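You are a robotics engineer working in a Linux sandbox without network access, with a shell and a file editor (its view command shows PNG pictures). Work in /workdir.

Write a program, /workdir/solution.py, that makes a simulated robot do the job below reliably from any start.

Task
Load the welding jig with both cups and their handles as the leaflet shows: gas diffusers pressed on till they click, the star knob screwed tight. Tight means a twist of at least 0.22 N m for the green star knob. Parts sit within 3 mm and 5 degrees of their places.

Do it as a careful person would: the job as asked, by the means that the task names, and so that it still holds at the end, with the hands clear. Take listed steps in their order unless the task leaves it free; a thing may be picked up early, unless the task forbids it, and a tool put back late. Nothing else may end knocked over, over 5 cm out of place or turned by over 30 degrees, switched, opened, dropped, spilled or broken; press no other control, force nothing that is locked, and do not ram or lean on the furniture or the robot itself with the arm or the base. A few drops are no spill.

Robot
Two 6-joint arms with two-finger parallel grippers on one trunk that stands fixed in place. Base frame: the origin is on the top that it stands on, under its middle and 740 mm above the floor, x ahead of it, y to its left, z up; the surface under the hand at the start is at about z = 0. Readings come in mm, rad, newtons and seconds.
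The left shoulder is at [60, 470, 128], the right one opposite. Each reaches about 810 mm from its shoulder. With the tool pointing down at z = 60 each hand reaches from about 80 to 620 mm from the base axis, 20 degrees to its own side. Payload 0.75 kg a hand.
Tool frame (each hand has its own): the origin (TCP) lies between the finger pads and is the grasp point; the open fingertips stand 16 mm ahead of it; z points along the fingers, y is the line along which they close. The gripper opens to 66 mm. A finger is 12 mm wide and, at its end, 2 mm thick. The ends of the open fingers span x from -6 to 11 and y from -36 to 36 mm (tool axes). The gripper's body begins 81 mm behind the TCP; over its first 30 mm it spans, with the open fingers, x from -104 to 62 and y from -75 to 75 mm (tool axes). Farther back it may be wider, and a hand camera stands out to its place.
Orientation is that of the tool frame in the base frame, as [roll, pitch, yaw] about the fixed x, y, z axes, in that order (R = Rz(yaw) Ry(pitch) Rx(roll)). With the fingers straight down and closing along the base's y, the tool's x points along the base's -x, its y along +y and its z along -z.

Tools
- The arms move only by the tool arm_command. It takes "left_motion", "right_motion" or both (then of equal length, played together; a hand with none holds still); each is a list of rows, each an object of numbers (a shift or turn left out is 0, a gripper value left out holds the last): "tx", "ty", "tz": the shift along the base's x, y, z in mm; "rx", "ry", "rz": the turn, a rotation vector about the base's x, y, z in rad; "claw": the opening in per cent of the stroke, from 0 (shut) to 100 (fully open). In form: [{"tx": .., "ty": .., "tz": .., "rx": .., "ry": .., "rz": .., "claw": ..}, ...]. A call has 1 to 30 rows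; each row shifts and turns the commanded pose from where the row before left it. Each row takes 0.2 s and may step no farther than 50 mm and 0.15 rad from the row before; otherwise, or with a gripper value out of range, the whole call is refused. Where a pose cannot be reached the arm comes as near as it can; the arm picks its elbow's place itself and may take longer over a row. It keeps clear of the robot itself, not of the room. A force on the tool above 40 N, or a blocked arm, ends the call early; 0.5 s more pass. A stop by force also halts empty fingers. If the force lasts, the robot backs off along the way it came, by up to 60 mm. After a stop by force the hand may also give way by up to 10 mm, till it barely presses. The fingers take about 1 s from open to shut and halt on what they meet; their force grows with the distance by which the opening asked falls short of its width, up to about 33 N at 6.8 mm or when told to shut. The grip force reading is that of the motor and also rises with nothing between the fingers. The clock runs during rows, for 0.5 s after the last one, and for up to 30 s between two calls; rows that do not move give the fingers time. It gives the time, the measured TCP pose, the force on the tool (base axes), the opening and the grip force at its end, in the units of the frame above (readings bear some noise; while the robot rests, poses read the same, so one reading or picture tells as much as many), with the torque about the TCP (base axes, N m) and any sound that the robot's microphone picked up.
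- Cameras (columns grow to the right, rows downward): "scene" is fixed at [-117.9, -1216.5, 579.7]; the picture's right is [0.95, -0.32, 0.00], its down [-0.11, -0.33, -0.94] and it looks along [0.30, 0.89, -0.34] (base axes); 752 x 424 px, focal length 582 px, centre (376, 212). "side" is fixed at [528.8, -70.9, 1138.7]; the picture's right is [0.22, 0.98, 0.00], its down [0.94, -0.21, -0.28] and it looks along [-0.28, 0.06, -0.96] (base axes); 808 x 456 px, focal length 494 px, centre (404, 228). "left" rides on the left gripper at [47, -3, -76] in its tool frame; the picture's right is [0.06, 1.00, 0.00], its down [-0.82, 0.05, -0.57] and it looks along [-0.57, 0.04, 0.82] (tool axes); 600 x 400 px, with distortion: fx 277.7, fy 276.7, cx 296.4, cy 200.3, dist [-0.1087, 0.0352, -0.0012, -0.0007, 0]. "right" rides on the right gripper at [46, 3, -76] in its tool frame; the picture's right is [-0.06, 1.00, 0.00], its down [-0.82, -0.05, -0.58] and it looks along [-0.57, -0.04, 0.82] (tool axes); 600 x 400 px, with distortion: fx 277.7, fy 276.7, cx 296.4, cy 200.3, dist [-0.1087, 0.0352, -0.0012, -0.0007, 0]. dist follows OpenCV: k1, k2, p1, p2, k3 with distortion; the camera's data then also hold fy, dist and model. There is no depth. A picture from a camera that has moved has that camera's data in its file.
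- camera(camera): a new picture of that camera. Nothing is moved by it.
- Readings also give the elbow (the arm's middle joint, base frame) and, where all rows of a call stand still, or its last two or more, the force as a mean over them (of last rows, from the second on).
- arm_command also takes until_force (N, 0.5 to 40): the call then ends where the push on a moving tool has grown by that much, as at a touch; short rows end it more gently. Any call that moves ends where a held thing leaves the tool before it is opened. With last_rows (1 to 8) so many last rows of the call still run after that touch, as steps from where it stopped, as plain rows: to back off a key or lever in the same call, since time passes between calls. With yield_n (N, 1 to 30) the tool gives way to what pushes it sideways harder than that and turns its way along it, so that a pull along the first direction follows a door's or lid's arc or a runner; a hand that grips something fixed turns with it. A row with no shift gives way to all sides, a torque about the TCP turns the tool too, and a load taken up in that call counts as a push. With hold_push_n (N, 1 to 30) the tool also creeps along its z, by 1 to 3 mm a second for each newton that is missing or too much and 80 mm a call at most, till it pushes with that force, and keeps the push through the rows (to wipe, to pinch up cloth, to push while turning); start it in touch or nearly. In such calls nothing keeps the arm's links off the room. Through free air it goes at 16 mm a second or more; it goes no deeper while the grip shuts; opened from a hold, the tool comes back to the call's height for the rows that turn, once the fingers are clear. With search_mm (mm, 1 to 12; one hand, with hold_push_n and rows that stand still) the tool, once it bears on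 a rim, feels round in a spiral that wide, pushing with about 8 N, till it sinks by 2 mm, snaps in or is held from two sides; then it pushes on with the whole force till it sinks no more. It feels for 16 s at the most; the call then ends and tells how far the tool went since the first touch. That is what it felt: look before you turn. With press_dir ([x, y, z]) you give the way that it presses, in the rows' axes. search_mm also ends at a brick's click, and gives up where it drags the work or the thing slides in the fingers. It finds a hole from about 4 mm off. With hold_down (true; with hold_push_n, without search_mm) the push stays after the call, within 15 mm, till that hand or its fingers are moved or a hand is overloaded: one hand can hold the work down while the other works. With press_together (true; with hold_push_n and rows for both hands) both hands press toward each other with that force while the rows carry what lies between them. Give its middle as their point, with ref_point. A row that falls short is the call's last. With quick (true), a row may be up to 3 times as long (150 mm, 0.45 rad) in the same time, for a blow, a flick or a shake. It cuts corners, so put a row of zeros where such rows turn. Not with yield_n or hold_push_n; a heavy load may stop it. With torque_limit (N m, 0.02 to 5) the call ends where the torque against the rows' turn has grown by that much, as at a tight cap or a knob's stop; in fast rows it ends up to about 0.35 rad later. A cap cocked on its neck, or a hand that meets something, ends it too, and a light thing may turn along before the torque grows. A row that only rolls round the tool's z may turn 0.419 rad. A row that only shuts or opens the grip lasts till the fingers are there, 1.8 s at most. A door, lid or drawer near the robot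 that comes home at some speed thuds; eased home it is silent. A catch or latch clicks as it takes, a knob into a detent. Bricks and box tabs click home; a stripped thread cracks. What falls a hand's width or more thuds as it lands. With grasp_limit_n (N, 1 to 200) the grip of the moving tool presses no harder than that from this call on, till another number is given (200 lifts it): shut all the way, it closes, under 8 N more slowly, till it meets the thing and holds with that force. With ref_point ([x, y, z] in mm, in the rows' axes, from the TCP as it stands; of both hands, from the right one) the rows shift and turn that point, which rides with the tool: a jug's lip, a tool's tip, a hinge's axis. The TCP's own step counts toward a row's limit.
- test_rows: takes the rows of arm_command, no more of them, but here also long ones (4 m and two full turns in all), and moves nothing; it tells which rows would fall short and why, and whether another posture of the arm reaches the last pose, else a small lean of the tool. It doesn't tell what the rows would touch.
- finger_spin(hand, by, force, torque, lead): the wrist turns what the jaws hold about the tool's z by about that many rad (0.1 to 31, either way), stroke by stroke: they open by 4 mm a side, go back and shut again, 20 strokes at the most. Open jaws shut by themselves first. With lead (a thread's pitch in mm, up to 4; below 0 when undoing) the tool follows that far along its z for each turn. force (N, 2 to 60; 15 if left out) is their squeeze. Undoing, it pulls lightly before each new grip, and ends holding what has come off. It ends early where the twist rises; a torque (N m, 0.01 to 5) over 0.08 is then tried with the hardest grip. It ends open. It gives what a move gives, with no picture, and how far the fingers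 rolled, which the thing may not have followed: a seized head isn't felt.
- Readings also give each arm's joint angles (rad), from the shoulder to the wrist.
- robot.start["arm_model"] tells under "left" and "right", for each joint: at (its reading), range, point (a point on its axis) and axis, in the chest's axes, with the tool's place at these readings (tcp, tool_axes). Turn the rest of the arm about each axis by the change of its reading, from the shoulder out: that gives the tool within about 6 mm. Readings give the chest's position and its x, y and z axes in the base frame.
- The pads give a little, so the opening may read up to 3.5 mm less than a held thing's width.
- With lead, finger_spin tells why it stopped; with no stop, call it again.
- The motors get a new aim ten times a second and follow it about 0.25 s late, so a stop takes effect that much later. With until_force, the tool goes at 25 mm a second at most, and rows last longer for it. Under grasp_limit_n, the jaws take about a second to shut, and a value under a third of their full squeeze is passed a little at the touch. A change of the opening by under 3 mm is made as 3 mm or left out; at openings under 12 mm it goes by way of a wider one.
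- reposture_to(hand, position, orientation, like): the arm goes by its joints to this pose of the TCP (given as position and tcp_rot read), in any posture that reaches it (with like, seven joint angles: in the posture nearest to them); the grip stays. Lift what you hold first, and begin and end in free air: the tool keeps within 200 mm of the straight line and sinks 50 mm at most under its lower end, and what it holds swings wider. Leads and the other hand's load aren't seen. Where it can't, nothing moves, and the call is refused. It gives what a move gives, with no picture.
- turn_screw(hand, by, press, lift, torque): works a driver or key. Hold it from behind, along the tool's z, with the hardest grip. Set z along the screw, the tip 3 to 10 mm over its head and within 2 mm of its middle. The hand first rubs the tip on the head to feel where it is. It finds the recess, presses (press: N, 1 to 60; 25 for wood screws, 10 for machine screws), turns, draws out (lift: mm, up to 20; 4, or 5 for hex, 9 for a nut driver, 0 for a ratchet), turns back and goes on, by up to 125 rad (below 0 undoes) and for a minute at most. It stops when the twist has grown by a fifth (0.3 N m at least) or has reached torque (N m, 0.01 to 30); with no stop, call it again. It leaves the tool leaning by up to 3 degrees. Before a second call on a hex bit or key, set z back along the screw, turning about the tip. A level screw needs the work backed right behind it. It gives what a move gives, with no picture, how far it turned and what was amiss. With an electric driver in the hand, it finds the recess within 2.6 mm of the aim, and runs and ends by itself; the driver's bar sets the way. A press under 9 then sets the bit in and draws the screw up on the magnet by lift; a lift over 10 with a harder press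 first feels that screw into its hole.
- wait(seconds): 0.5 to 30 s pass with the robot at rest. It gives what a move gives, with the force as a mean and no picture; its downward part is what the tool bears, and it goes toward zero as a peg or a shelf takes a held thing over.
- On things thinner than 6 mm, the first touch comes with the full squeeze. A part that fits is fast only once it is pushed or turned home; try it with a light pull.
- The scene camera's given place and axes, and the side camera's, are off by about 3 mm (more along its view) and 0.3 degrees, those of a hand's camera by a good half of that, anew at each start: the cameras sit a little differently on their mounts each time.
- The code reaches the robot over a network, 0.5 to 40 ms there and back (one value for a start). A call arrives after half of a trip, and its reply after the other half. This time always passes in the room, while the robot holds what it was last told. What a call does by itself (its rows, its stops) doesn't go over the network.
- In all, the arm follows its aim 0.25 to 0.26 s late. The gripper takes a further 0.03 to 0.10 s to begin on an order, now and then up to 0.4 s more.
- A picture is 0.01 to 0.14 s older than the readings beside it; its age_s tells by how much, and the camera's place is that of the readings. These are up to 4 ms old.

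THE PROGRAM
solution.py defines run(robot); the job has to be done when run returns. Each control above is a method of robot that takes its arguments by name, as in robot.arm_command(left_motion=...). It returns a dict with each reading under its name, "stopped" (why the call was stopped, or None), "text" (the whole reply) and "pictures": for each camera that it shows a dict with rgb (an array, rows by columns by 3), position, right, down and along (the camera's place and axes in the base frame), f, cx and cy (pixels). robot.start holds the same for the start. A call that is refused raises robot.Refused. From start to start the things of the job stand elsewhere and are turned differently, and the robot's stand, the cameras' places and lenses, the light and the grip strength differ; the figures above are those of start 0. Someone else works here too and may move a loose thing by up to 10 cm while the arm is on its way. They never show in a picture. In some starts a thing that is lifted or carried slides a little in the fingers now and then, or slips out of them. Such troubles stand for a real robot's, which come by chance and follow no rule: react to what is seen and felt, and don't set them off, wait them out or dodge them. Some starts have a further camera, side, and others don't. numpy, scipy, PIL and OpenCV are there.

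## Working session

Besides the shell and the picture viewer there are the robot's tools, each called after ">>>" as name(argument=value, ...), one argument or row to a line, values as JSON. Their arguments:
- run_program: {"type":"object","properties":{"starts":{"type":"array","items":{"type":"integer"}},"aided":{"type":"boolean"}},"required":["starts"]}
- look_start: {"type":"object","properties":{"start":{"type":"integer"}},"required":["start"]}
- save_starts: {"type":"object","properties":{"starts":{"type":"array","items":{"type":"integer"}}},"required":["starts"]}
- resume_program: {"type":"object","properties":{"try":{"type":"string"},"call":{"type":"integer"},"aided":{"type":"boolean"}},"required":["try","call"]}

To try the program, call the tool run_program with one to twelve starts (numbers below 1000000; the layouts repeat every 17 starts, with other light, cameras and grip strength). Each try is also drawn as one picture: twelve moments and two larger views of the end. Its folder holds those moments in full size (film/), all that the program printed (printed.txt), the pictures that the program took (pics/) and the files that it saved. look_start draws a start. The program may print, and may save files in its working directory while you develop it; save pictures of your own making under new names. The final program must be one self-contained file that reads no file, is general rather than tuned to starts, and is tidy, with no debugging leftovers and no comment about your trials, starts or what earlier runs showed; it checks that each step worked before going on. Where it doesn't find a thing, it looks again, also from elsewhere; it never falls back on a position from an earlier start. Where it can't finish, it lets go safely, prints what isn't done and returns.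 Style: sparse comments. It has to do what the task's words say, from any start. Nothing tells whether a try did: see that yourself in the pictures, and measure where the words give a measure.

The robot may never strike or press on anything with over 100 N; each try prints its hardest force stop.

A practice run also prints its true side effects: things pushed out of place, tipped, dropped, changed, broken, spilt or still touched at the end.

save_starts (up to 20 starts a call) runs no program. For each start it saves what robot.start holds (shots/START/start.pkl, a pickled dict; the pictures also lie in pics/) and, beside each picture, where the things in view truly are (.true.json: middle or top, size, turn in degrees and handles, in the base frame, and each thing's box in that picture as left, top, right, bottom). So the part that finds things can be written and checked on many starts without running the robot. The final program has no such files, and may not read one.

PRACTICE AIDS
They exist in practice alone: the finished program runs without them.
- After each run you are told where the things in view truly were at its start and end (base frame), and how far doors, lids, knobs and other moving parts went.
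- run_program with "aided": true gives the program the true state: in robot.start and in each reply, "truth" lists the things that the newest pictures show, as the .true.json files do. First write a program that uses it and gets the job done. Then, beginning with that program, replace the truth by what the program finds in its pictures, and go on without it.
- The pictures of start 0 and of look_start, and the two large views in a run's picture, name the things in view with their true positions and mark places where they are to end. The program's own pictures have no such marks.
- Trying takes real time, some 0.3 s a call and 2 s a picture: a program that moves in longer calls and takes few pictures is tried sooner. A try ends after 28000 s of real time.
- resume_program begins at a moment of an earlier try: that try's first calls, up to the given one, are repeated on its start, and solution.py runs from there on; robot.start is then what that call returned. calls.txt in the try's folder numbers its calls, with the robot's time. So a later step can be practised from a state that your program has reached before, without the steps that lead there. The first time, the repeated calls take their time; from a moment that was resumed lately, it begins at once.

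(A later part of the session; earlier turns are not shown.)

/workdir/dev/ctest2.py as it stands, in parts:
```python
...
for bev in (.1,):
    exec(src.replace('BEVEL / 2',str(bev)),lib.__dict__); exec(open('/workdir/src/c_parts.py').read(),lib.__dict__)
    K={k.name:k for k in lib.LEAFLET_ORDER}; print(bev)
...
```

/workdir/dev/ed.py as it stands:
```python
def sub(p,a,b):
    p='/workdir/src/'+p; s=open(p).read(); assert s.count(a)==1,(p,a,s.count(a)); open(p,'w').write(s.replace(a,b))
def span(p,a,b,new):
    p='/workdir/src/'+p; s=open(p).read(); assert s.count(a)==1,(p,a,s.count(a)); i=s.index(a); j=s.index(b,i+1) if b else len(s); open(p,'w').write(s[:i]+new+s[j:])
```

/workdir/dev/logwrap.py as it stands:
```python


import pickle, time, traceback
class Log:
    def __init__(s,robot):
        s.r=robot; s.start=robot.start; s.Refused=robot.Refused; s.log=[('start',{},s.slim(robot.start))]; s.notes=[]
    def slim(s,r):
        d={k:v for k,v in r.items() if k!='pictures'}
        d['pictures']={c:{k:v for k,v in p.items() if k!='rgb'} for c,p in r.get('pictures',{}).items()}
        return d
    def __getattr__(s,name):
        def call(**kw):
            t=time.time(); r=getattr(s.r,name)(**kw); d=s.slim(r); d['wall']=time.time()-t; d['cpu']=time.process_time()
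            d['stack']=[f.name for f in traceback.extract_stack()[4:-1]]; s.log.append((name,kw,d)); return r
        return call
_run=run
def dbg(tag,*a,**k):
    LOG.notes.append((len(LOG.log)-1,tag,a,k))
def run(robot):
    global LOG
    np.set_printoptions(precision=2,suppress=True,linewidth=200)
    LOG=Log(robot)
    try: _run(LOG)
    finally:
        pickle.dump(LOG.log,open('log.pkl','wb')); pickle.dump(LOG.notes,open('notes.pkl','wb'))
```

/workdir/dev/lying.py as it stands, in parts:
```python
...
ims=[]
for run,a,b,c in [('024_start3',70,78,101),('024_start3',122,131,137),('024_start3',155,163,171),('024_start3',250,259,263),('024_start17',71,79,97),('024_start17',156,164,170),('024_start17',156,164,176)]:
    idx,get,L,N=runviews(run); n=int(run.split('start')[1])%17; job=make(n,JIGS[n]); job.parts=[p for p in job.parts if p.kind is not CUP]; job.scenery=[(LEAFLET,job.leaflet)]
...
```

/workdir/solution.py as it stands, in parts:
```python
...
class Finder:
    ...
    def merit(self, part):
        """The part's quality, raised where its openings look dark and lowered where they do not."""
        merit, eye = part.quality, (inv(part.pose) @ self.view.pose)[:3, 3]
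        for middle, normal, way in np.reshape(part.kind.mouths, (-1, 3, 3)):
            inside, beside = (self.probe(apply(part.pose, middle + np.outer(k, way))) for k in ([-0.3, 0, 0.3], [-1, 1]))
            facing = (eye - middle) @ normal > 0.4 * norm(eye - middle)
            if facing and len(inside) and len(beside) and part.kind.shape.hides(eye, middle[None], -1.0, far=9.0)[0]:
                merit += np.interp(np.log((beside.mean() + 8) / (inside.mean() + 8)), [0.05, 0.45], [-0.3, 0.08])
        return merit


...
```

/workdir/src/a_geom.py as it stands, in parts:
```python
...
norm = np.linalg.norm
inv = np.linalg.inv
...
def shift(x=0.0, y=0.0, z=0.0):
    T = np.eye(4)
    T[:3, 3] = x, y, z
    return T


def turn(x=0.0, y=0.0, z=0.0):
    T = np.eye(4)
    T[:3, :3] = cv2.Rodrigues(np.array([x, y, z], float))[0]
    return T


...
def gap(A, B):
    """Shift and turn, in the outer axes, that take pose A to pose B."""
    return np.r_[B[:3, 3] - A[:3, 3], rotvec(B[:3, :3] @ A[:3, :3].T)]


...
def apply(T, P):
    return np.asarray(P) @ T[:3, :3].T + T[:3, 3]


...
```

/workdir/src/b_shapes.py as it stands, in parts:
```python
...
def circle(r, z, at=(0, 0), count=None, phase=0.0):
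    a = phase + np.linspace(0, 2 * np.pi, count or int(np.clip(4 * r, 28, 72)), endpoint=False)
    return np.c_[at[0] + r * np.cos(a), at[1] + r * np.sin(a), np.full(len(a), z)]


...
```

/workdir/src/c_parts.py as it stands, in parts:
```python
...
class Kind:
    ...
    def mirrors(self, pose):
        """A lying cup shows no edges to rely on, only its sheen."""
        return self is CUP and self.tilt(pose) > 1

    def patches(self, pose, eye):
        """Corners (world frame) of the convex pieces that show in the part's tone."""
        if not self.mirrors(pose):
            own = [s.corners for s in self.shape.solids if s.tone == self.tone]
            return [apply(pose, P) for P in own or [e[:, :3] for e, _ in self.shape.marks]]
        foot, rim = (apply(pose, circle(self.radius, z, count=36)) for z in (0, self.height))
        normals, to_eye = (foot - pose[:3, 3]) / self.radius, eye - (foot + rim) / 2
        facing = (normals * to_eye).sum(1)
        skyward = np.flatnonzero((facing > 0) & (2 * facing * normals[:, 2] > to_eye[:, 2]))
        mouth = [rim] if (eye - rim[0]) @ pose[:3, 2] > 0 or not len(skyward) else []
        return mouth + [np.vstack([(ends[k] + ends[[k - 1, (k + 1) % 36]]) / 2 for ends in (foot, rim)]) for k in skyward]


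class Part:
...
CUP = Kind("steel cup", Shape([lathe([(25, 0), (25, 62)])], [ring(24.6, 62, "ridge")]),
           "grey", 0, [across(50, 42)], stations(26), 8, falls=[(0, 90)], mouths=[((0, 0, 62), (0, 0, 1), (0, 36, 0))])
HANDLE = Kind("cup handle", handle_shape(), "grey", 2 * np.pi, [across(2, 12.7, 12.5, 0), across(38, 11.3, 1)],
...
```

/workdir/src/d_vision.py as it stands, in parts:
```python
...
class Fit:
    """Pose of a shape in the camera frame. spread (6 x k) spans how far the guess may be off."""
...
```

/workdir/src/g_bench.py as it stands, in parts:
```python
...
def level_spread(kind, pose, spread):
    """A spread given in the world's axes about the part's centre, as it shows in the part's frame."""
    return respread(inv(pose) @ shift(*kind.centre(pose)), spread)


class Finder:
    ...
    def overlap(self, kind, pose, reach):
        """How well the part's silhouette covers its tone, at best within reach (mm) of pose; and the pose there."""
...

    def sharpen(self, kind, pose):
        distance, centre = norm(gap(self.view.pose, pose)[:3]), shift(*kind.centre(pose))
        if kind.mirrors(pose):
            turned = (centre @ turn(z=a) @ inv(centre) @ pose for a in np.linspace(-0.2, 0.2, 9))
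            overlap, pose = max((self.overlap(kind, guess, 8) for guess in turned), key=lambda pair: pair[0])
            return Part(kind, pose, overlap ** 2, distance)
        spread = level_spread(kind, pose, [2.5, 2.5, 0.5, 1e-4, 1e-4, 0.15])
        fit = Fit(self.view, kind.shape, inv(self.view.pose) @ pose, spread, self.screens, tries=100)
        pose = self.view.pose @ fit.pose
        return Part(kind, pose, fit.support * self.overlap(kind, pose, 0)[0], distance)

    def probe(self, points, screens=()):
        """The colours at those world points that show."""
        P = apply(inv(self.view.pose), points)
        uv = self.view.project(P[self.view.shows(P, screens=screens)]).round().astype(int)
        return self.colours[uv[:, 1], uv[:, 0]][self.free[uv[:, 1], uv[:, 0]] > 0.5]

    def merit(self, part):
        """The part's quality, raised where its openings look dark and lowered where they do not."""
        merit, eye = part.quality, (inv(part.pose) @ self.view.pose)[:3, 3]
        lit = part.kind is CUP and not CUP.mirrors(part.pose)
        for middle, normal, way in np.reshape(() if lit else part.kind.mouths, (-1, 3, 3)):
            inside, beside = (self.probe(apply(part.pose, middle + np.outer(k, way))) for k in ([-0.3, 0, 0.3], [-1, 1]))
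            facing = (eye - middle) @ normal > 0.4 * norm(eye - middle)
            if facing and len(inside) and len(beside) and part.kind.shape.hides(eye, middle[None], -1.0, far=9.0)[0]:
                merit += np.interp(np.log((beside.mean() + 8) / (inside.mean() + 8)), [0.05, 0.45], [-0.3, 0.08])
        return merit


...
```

View /workdir/pics/s.png

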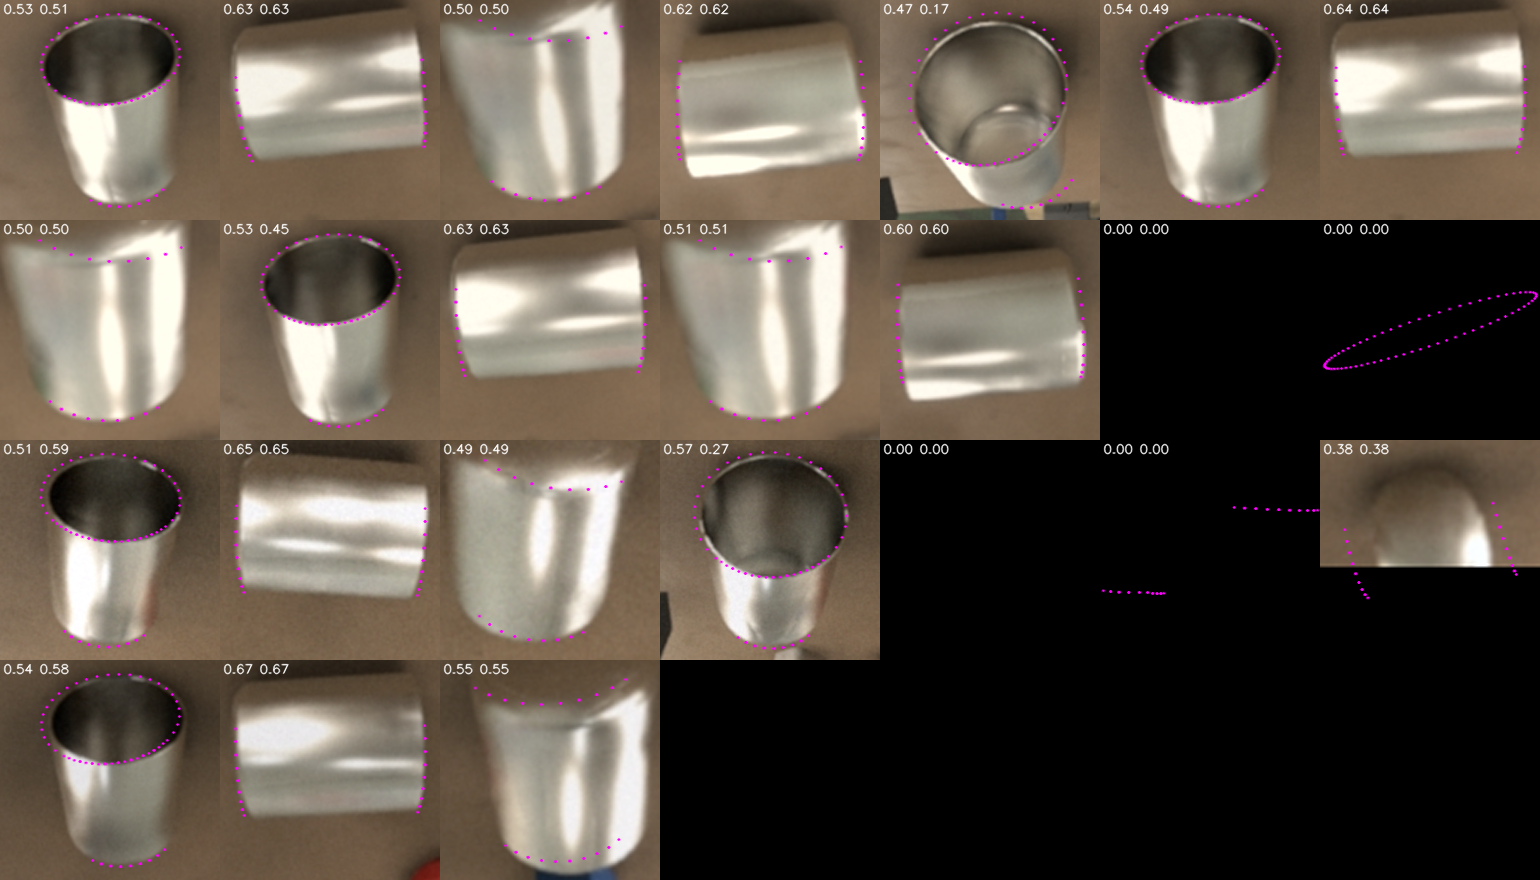

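```bash
cd /workdir/dev && export OMP_NUM_THREADS=1 && python3 - <<'EOF'
from ed import *
sub('c_parts.py','''        foot, rim = (apply(pose, circle(self.radius, z, count=36)) for z in (0, self.height))
        normals, to_eye = (foot - pose[:3, 3]) / self.radius, eye - (foot + rim) / 2
        facing = (normals * to_eye).sum(1)
        skyward = np.flatnonzero((facing > 0) & (2 * facing * normals[:, 2] > to_eye[:, 2]))
''','''        foot, rim = (apply(pose, circle(r, z, count=36)) for r, z in ((24, 1), (25, 62)))
        normals, to_eye = (rim - rim.mean(0)) / 25, eye - (foot + rim) / 2
        to_eye /= norm(to_eye, axis=1)[:, None]
        facing = (normals * to_eye).sum(1)
        skyward = np.flatnonzero((facing > 0) & (2 * facing * normals[:, 2] - to_eye[:, 2] > SKY))
''')
sub('c_parts.py',', mouths=[((0, 0, 62), (0, 0, 1), (0, 36, 0))])',')')
sub('g_bench.py','''        lit = part.kind is CUP and not CUP.mirrors(part.pose)
        for middle, normal, way in np.reshape(() if lit else part.kind.mouths, (-1, 3, 3)):
''','''        for middle, normal, way in np.reshape(part.kind.mouths, (-1, 3, 3)):
''')
span('g_bench.py','    def sharpen','    def probe','''    def sharpen(self, kind, pose):
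        view, centre = self.view, shift(*kind.centre(pose))
        if kind.mirrors(pose):
            turned = (centre @ turn(z=a) @ inv(centre) @ pose for a in np.linspace(-0.2, 0.2, 9))
            pose = max((self.overlap(kind, guess, 8) for guess in turned), key=lambda pair: pair[0])[1]
        spread = level_spread(kind, pose, [2.5, 2.5, 0.5, 1e-4, 1e-4, 0.05 if kind.mirrors(pose) else 0.15])
        fit = Fit(view, kind.shape, inv(view.pose) @ pose, spread, self.screens, tries=100)
        if kind.mirrors(pose):
            quality, pose = self.overlap(kind, pose, 0)[0] ** 2, view.pose @ fit.pose if fit.support > 0.5 else pose
        else:
            quality, pose = fit.support * self.overlap(kind, view.pose @ fit.pose, 0)[0], view.pose @ fit.pose
        return Part(kind, pose, quality, norm(gap(view.pose, pose)[:3]))

''')
EOF
sed -i "s/^ims=\[\]/ims=[]; lib.SKY=float(sys.argv[1])/; s/,('024_start3',250,259,263)//; s/,('024_start17',156,164,170)//" lying.py; for s in -0.15 -0.5 -0.3; do echo $s; python3 lying.py $s | grep -v ^024 | cut -c1-250; done
```

```text
-0.15
    [(2.49, 0.73, -1.0, 0.0, 0.0, 0.1, 1.0), (2.43, 0.7, -1.0, 0.0, 0.0, 0.1, 1.0), (2.41, 0.73, -1.0, 0.0, 0.0, -0.0, -1.0), (2.4, 0.69, -1.0, 0.0, 0.0, -0.1, 1.0), (2.39, 0.73, -1.0, 0.0, 0.0, -0.1, -1.0), (2.23, 0.66, -1.0, 0.0, 0.0, 0.1, -1.0)]
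    -> 0.7314734 [ 139.53 -459.02   25.  ] [[140.0, -457.6], [139.5, -459.0], [137.1, -457.6], [140.7, -457.7], [141.0, -456.4]]
    [(1.8, 0.72, -1.0, 0.0, 0.0, 0.1, 1.0), (1.77, 0.71, -1.0, 0.0, 0.0, -0.1, 1.0), (1.76, 0.69, -1.0, 0.0, 0.0, 0.1, 1.0), (1.73, 0.73, -1.0, 0.0, 0.0, -0.0, -1.0), (1.71, 0.72, -1.0, 0.0, 0.0, -0.1, -1.0), (1.57, 0.59, -1.0, 0.0, 0.0, 0.2, -1.0)]
    -> 0.7176774 [ 140.04 -459.21   25.  ] [[140.1, -458.2], [139.1, -459.1], [136.8, -458.8]]
    [(2.42, 0.71, -1.0, 0.0, 0.0, 0.1, 1.0), (2.37, 0.68, -1.0, 0.0, 0.0, 0.1, 1.0), (2.37, 0.7, -1.0, 0.0, 0.0, -0.2, -1.0), (2.31, 0.66, -1.0, 0.0, 0.0, -0.1, 1.0), (2.29, 0.68, -1.0, 0.0, 0.0, -0.1, -1.0), (2.23, 0.65, -1.0, 0.0, 0.0, 0.1, -1.0)]
    -> 0.70643985 [ 139.99 -458.27   25.  ] [[138.6, -458.0], [138.0, -458.6], [136.1, -457.6], [139.0, -458.2]]
    [(1.8, 0.74, -1.0, 0.0, 0.0, 0.0, 1.0), (1.8, 0.72, -1.0, 0.0, 0.0, -0.1, -1.0), (1.79, 0.72, -1.0, 0.0, 0.0, 0.1, 1.0), (1.75, 0.74, -1.0, 0.0, 0.0, -0.1, 1.0), (1.72, 0.64, -1.0, 0.0, 0.0, 0.0, -1.0), (1.68, 0.67, -1.0, 0.0, 0.0, 0.1, -1.0)]
    -> 0.7359747 [ 58.96 526.44  25.  ] [[58.9, 527.4], [59.0, 526.4], [57.7, 525.3], [59.7, 527.4]]
    [(1.92, 0.77, -1.0, 0.0, 0.0, -0.2, 1.0), (1.88, 0.75, -1.0, 0.0, 0.0, 0.2, -1.0), (1.88, 0.73, -1.0, 0.0, 0.0, 0.4, -0.9), (1.88, 0.76, -1.0, 0.0, 0.0, -0.2, 1.0), (1.88, 0.74, -1.0, 0.0, 0.0, -0.3, 0.9), (1.7, 0.6, -1.0, 0.0, 0.0, 0.5, -0.9)]
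    -> 0.77273375 [  73.78 -404.71   25.  ] [[72.4, -405.0], [73.8, -404.7], [80.1, -409.4]]
-0.5
    [(2.78, 0.83, -1.0, 0.0, 0.0, 0.0, 1.0), (2.75, 0.82, -1.0, 0.0, 0.0, 0.1, 1.0), (2.69, 0.79, -1.0, 0.0, 0.0, -0.1, 1.0), (2.58, 0.83, -1.0, 0.0, 0.0, -0.0, -1.0), (2.58, 0.82, -1.0, 0.0, 0.0, -0.1, -1.0), (2.45, 0.74, -1.0, 0.0, 0.0, 0.1, -1.0)]
    -> 0.8272875 [ 140.86 -458.81   25.  ] [[140.0, -457.6], [140.9, -458.8], [140.2, -458.7], [138.9, -458.6], [140.5, -456.8]]
    [(2.04, 0.82, -1.0, 0.0, 0.0, 0.0, 1.0), (2.02, 0.82, -1.0, 0.0, 0.0, 0.1, 1.0), (1.96, 0.79, -1.0, 0.0, 0.0, -0.1, 1.0), (1.86, 0.82, -1.0, 0.0, 0.0, -0.0, -1.0), (1.84, 0.81, -1.0, 0.0, 0.0, -0.1, -1.0), (1.81, 0.78, -1.0, 0.0, 0.0, 0.1, -1.0)]
    -> 0.82473123 [ 141.32 -458.82   25.  ] [[139.3, -457.6], [141.3, -458.8], [139.3, -459.5]]
    [(2.79, 0.84, -1.0, 0.0, 0.0, 0.0, 1.0), (2.7, 0.76, -1.0, 0.0, 0.0, 0.1, 1.0), (2.59, 0.73, -1.0, 0.0, 0.0, -0.1, 1.0), (2.59, 0.82, -1.0, 0.0, 0.0, -0.1, -1.0), (2.53, 0.76, -1.0, 0.0, 0.0, -0.0, -1.0), (2.43, 0.74, -1.0, 0.0, 0.0, 0.1, -1.0)]
    -> 0.8389368 [ 138.93 -457.79   25.  ] [[139.1, -457.8], [139.9, -457.9], [138.8, -458.8], [136.9, -457.5]]
    [(2.0, 0.85, -1.0, 0.0, 0.0, 0.0, 1.0), (1.98, 0.83, -1.0, 0.0, 0.0, 0.1, 1.0), (1.94, 0.83, -1.0, 0.0, 0.0, -0.1, 1.0), (1.85, 0.84, -1.0, 0.0, 0.0, -0.0, -1.0), (1.81, 0.82, -1.0, 0.0, 0.0, 0.1, -1.0), (1.81, 0.82, -1.0, 0.0, 0.0, -0.1, -1.0)]
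    -> 0.84576154 [ 59.93 525.98  25.  ] [[58.5, 526.8], [59.9, 526.0], [58.6, 524.8], [59.2, 527.3]]
    [(2.13, 0.86, -1.0, 0.0, 0.0, -0.3, 1.0), (2.1, 0.83, -1.0, 0.0, 0.0, -0.3, 0.9), (2.07, 0.85, -1.0, 0.0, 0.0, -0.2, 1.0), (2.03, 0.84, -1.0, 0.0, 0.0, 0.3, -1.0), (2.02, 0.86, -1.0, 0.0, 0.0, 0.2, -1.0), (1.99, 0.81, -1.0, 0.0, 0.0, 0.3, -0.9)]
    -> 0.8588034 [  74.99 -403.44   25.  ] [[72.2, -404.0], [75.0, -403.4], [75.0, -409.3]]
-0.3
    [(2.54, 0.73, -1.0, 0.0, 0.0, 0.1, 1.0), (2.53, 0.73, -1.0, 0.0, 0.0, 0.1, 1.0), (2.45, 0.73, -1.0, 0.0, 0.0, -0.1, -1.0), (2.45, 0.71, -1.0, 0.0, 0.0, -0.1, 1.0), (2.45, 0.73, -1.0, 0.0, 0.0, -0.0, -1.0), (2.34, 0.72, -1.0, 0.0, 0.0, 0.1, -1.0)]
    -> 0.73317415 [ 139.58 -458.87   25.  ] [[140.0, -457.6], [139.6, -458.9], [139.6, -458.9], [140.8, -457.5], [140.4, -456.8]]
    [(1.87, 0.73, -1.0, 0.0, 0.0, 0.1, 1.0), (1.86, 0.72, -1.0, 0.0, 0.0, 0.1, 1.0), (1.81, 0.71, -1.0, 0.0, 0.0, -0.1, 1.0), (1.78, 0.73, -1.0, 0.0, 0.0, -0.0, -1.0), (1.76, 0.71, -1.0, 0.0, 0.0, -0.1, -1.0), (1.71, 0.71, -1.0, 0.0, 0.0, 0.1, -1.0)]
    -> 0.72619957 [ 139.06 -459.36   25.  ] [[140.1, -457.9], [140.1, -458.8], [139.1, -459.4]]
    [(2.54, 0.73, -1.0, 0.0, 0.0, 0.1, 1.0), (2.54, 0.73, -1.0, 0.0, 0.0, 0.0, 1.0), (2.46, 0.73, -1.0, 0.0, 0.0, -0.1, -1.0), (2.45, 0.71, -1.0, 0.0, 0.0, -0.1, 1.0), (2.44, 0.73, -1.0, 0.0, 0.0, -0.1, -1.0), (2.33, 0.72, -1.0, 0.0, 0.0, 0.1, -1.0)]
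    -> 0.73285705 [ 138.58 -458.12   25.  ] [[139.1, -457.8], [138.6, -458.1], [137.9, -458.0], [138.7, -457.4]]
    [(1.85, 0.74, -1.0, 0.0, 0.0, 0.0, 1.0), (1.84, 0.73, -1.0, 0.0, 0.0, 0.1, 1.0), (1.82, 0.75, -1.0, 0.0, 0.0, -0.1, 1.0), (1.81, 0.76, -1.0, 0.0, 0.0, 0.0, -1.0), (1.77, 0.72, -1.0, 0.0, 0.0, -0.1, -1.0), (1.77, 0.75, -1.0, 0.0, 0.0, 0.1, -1.0)]
    -> 0.7422475 [ 58.75 526.29  25.  ] [[58.7, 527.3], [58.8, 526.3], [58.8, 525.3], [59.2, 527.3]]
    [(2.0, 0.77, -1.0, 0.0, 0.0, -0.2, 1.0), (1.98, 0.78, -1.0, 0.0, 0.0, -0.2, 1.0), (1.97, 0.76, -1.0, 0.0, 0.0, 0.3, -1.0), (1.97, 0.74, -1.0, 0.0, 0.0, -0.3, 0.9), (1.96, 0.77, -1.0, 0.0, 0.0, 0.2, -1.0), (1.9, 0.71, -1.0, 0.0, 0.0, 0.4, -0.9)]
    -> 0.7712226 [  74.06 -404.38   25.  ] [[72.7, -404.6], [74.1, -404.4], [75.8, -409.0]]
```

View /workdir/pics/s.png

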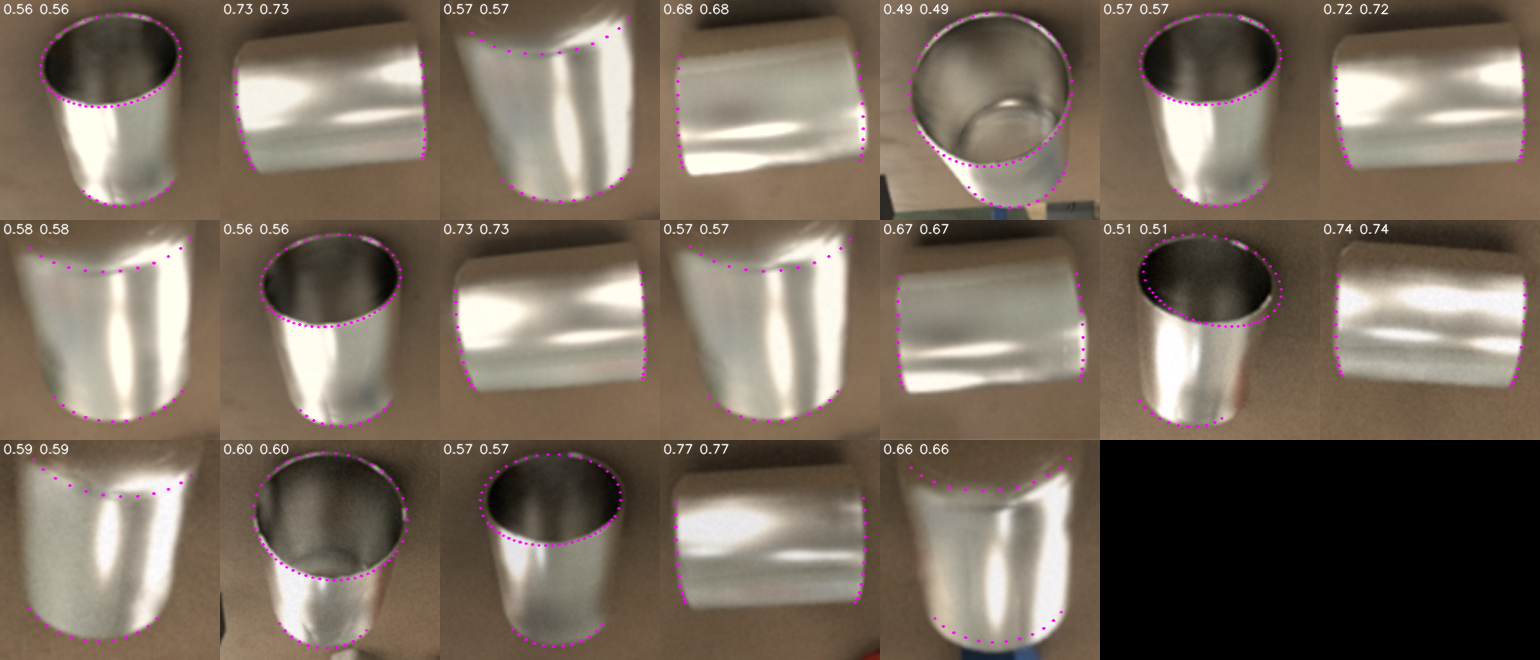

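```bash
cd /workdir && ls && ls src dev && wc -l src/*.py && cat dev/build.sh && cat dev/ed.py
```

```text
__pycache__
dev
pics
runs
shots
solution.py
src
start0
dev:
ba0.py
ba1.py
ba2.py
ba3.py
ba4.py
ba5.py
ba6.py
ba7.py
ba8.py
base0.py
base1.py
blocktest.py
bt2.py
build.sh
crop.py
ctest.py
ctest2.py
cuptest.py
det.py
det2.py
drop.py
ed.py
fric.py
fric2.py
fric3.py
hcal.py
joints.py
kin.py
lib.py
logwrap.py
lying.py
notes.py
plantest.py
plantest2.py
plot.py
sheet.py
show.py
stats.py
surveytest.py
t1.py
t2.py
t3.py
t4.py
t5.py
t6.py
tip.py
trace.py
truth.py

src:
a_geom.py
b_shapes.py
c_parts.py
d_vision.py
e_kin.py
f_arm.py
g_bench.py
h_plan.py
i_job.py
   93 src/a_geom.py
  131 src/b_shapes.py
  182 src/c_parts.py
  194 src/d_vision.py
   30 src/e_kin.py
  293 src/f_arm.py
  222 src/g_bench.py
  189 src/h_plan.py
  487 src/i_job.py
 1821 total
#!/bin/bash
cd /workdir; cat src/[a-y]_*.py "$@" dev/logwrap.py > solution.py; python3 -m py_compile solution.py
def sub(p,a,b):
    p='/workdir/src/'+p; s=open(p).read(); assert s.count(a)==1,(p,a,s.count(a)); open(p,'w').write(s.replace(a,b))
def span(p,a,b,new):
    p='/workdir/src/'+p; s=open(p).read(); assert s.count(a)==1,(p,a,s.count(a)); i=s.index(a); j=s.index(b,i+1) if b else len(s); open(p,'w').write(s[:i]+new+s[j:])
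```

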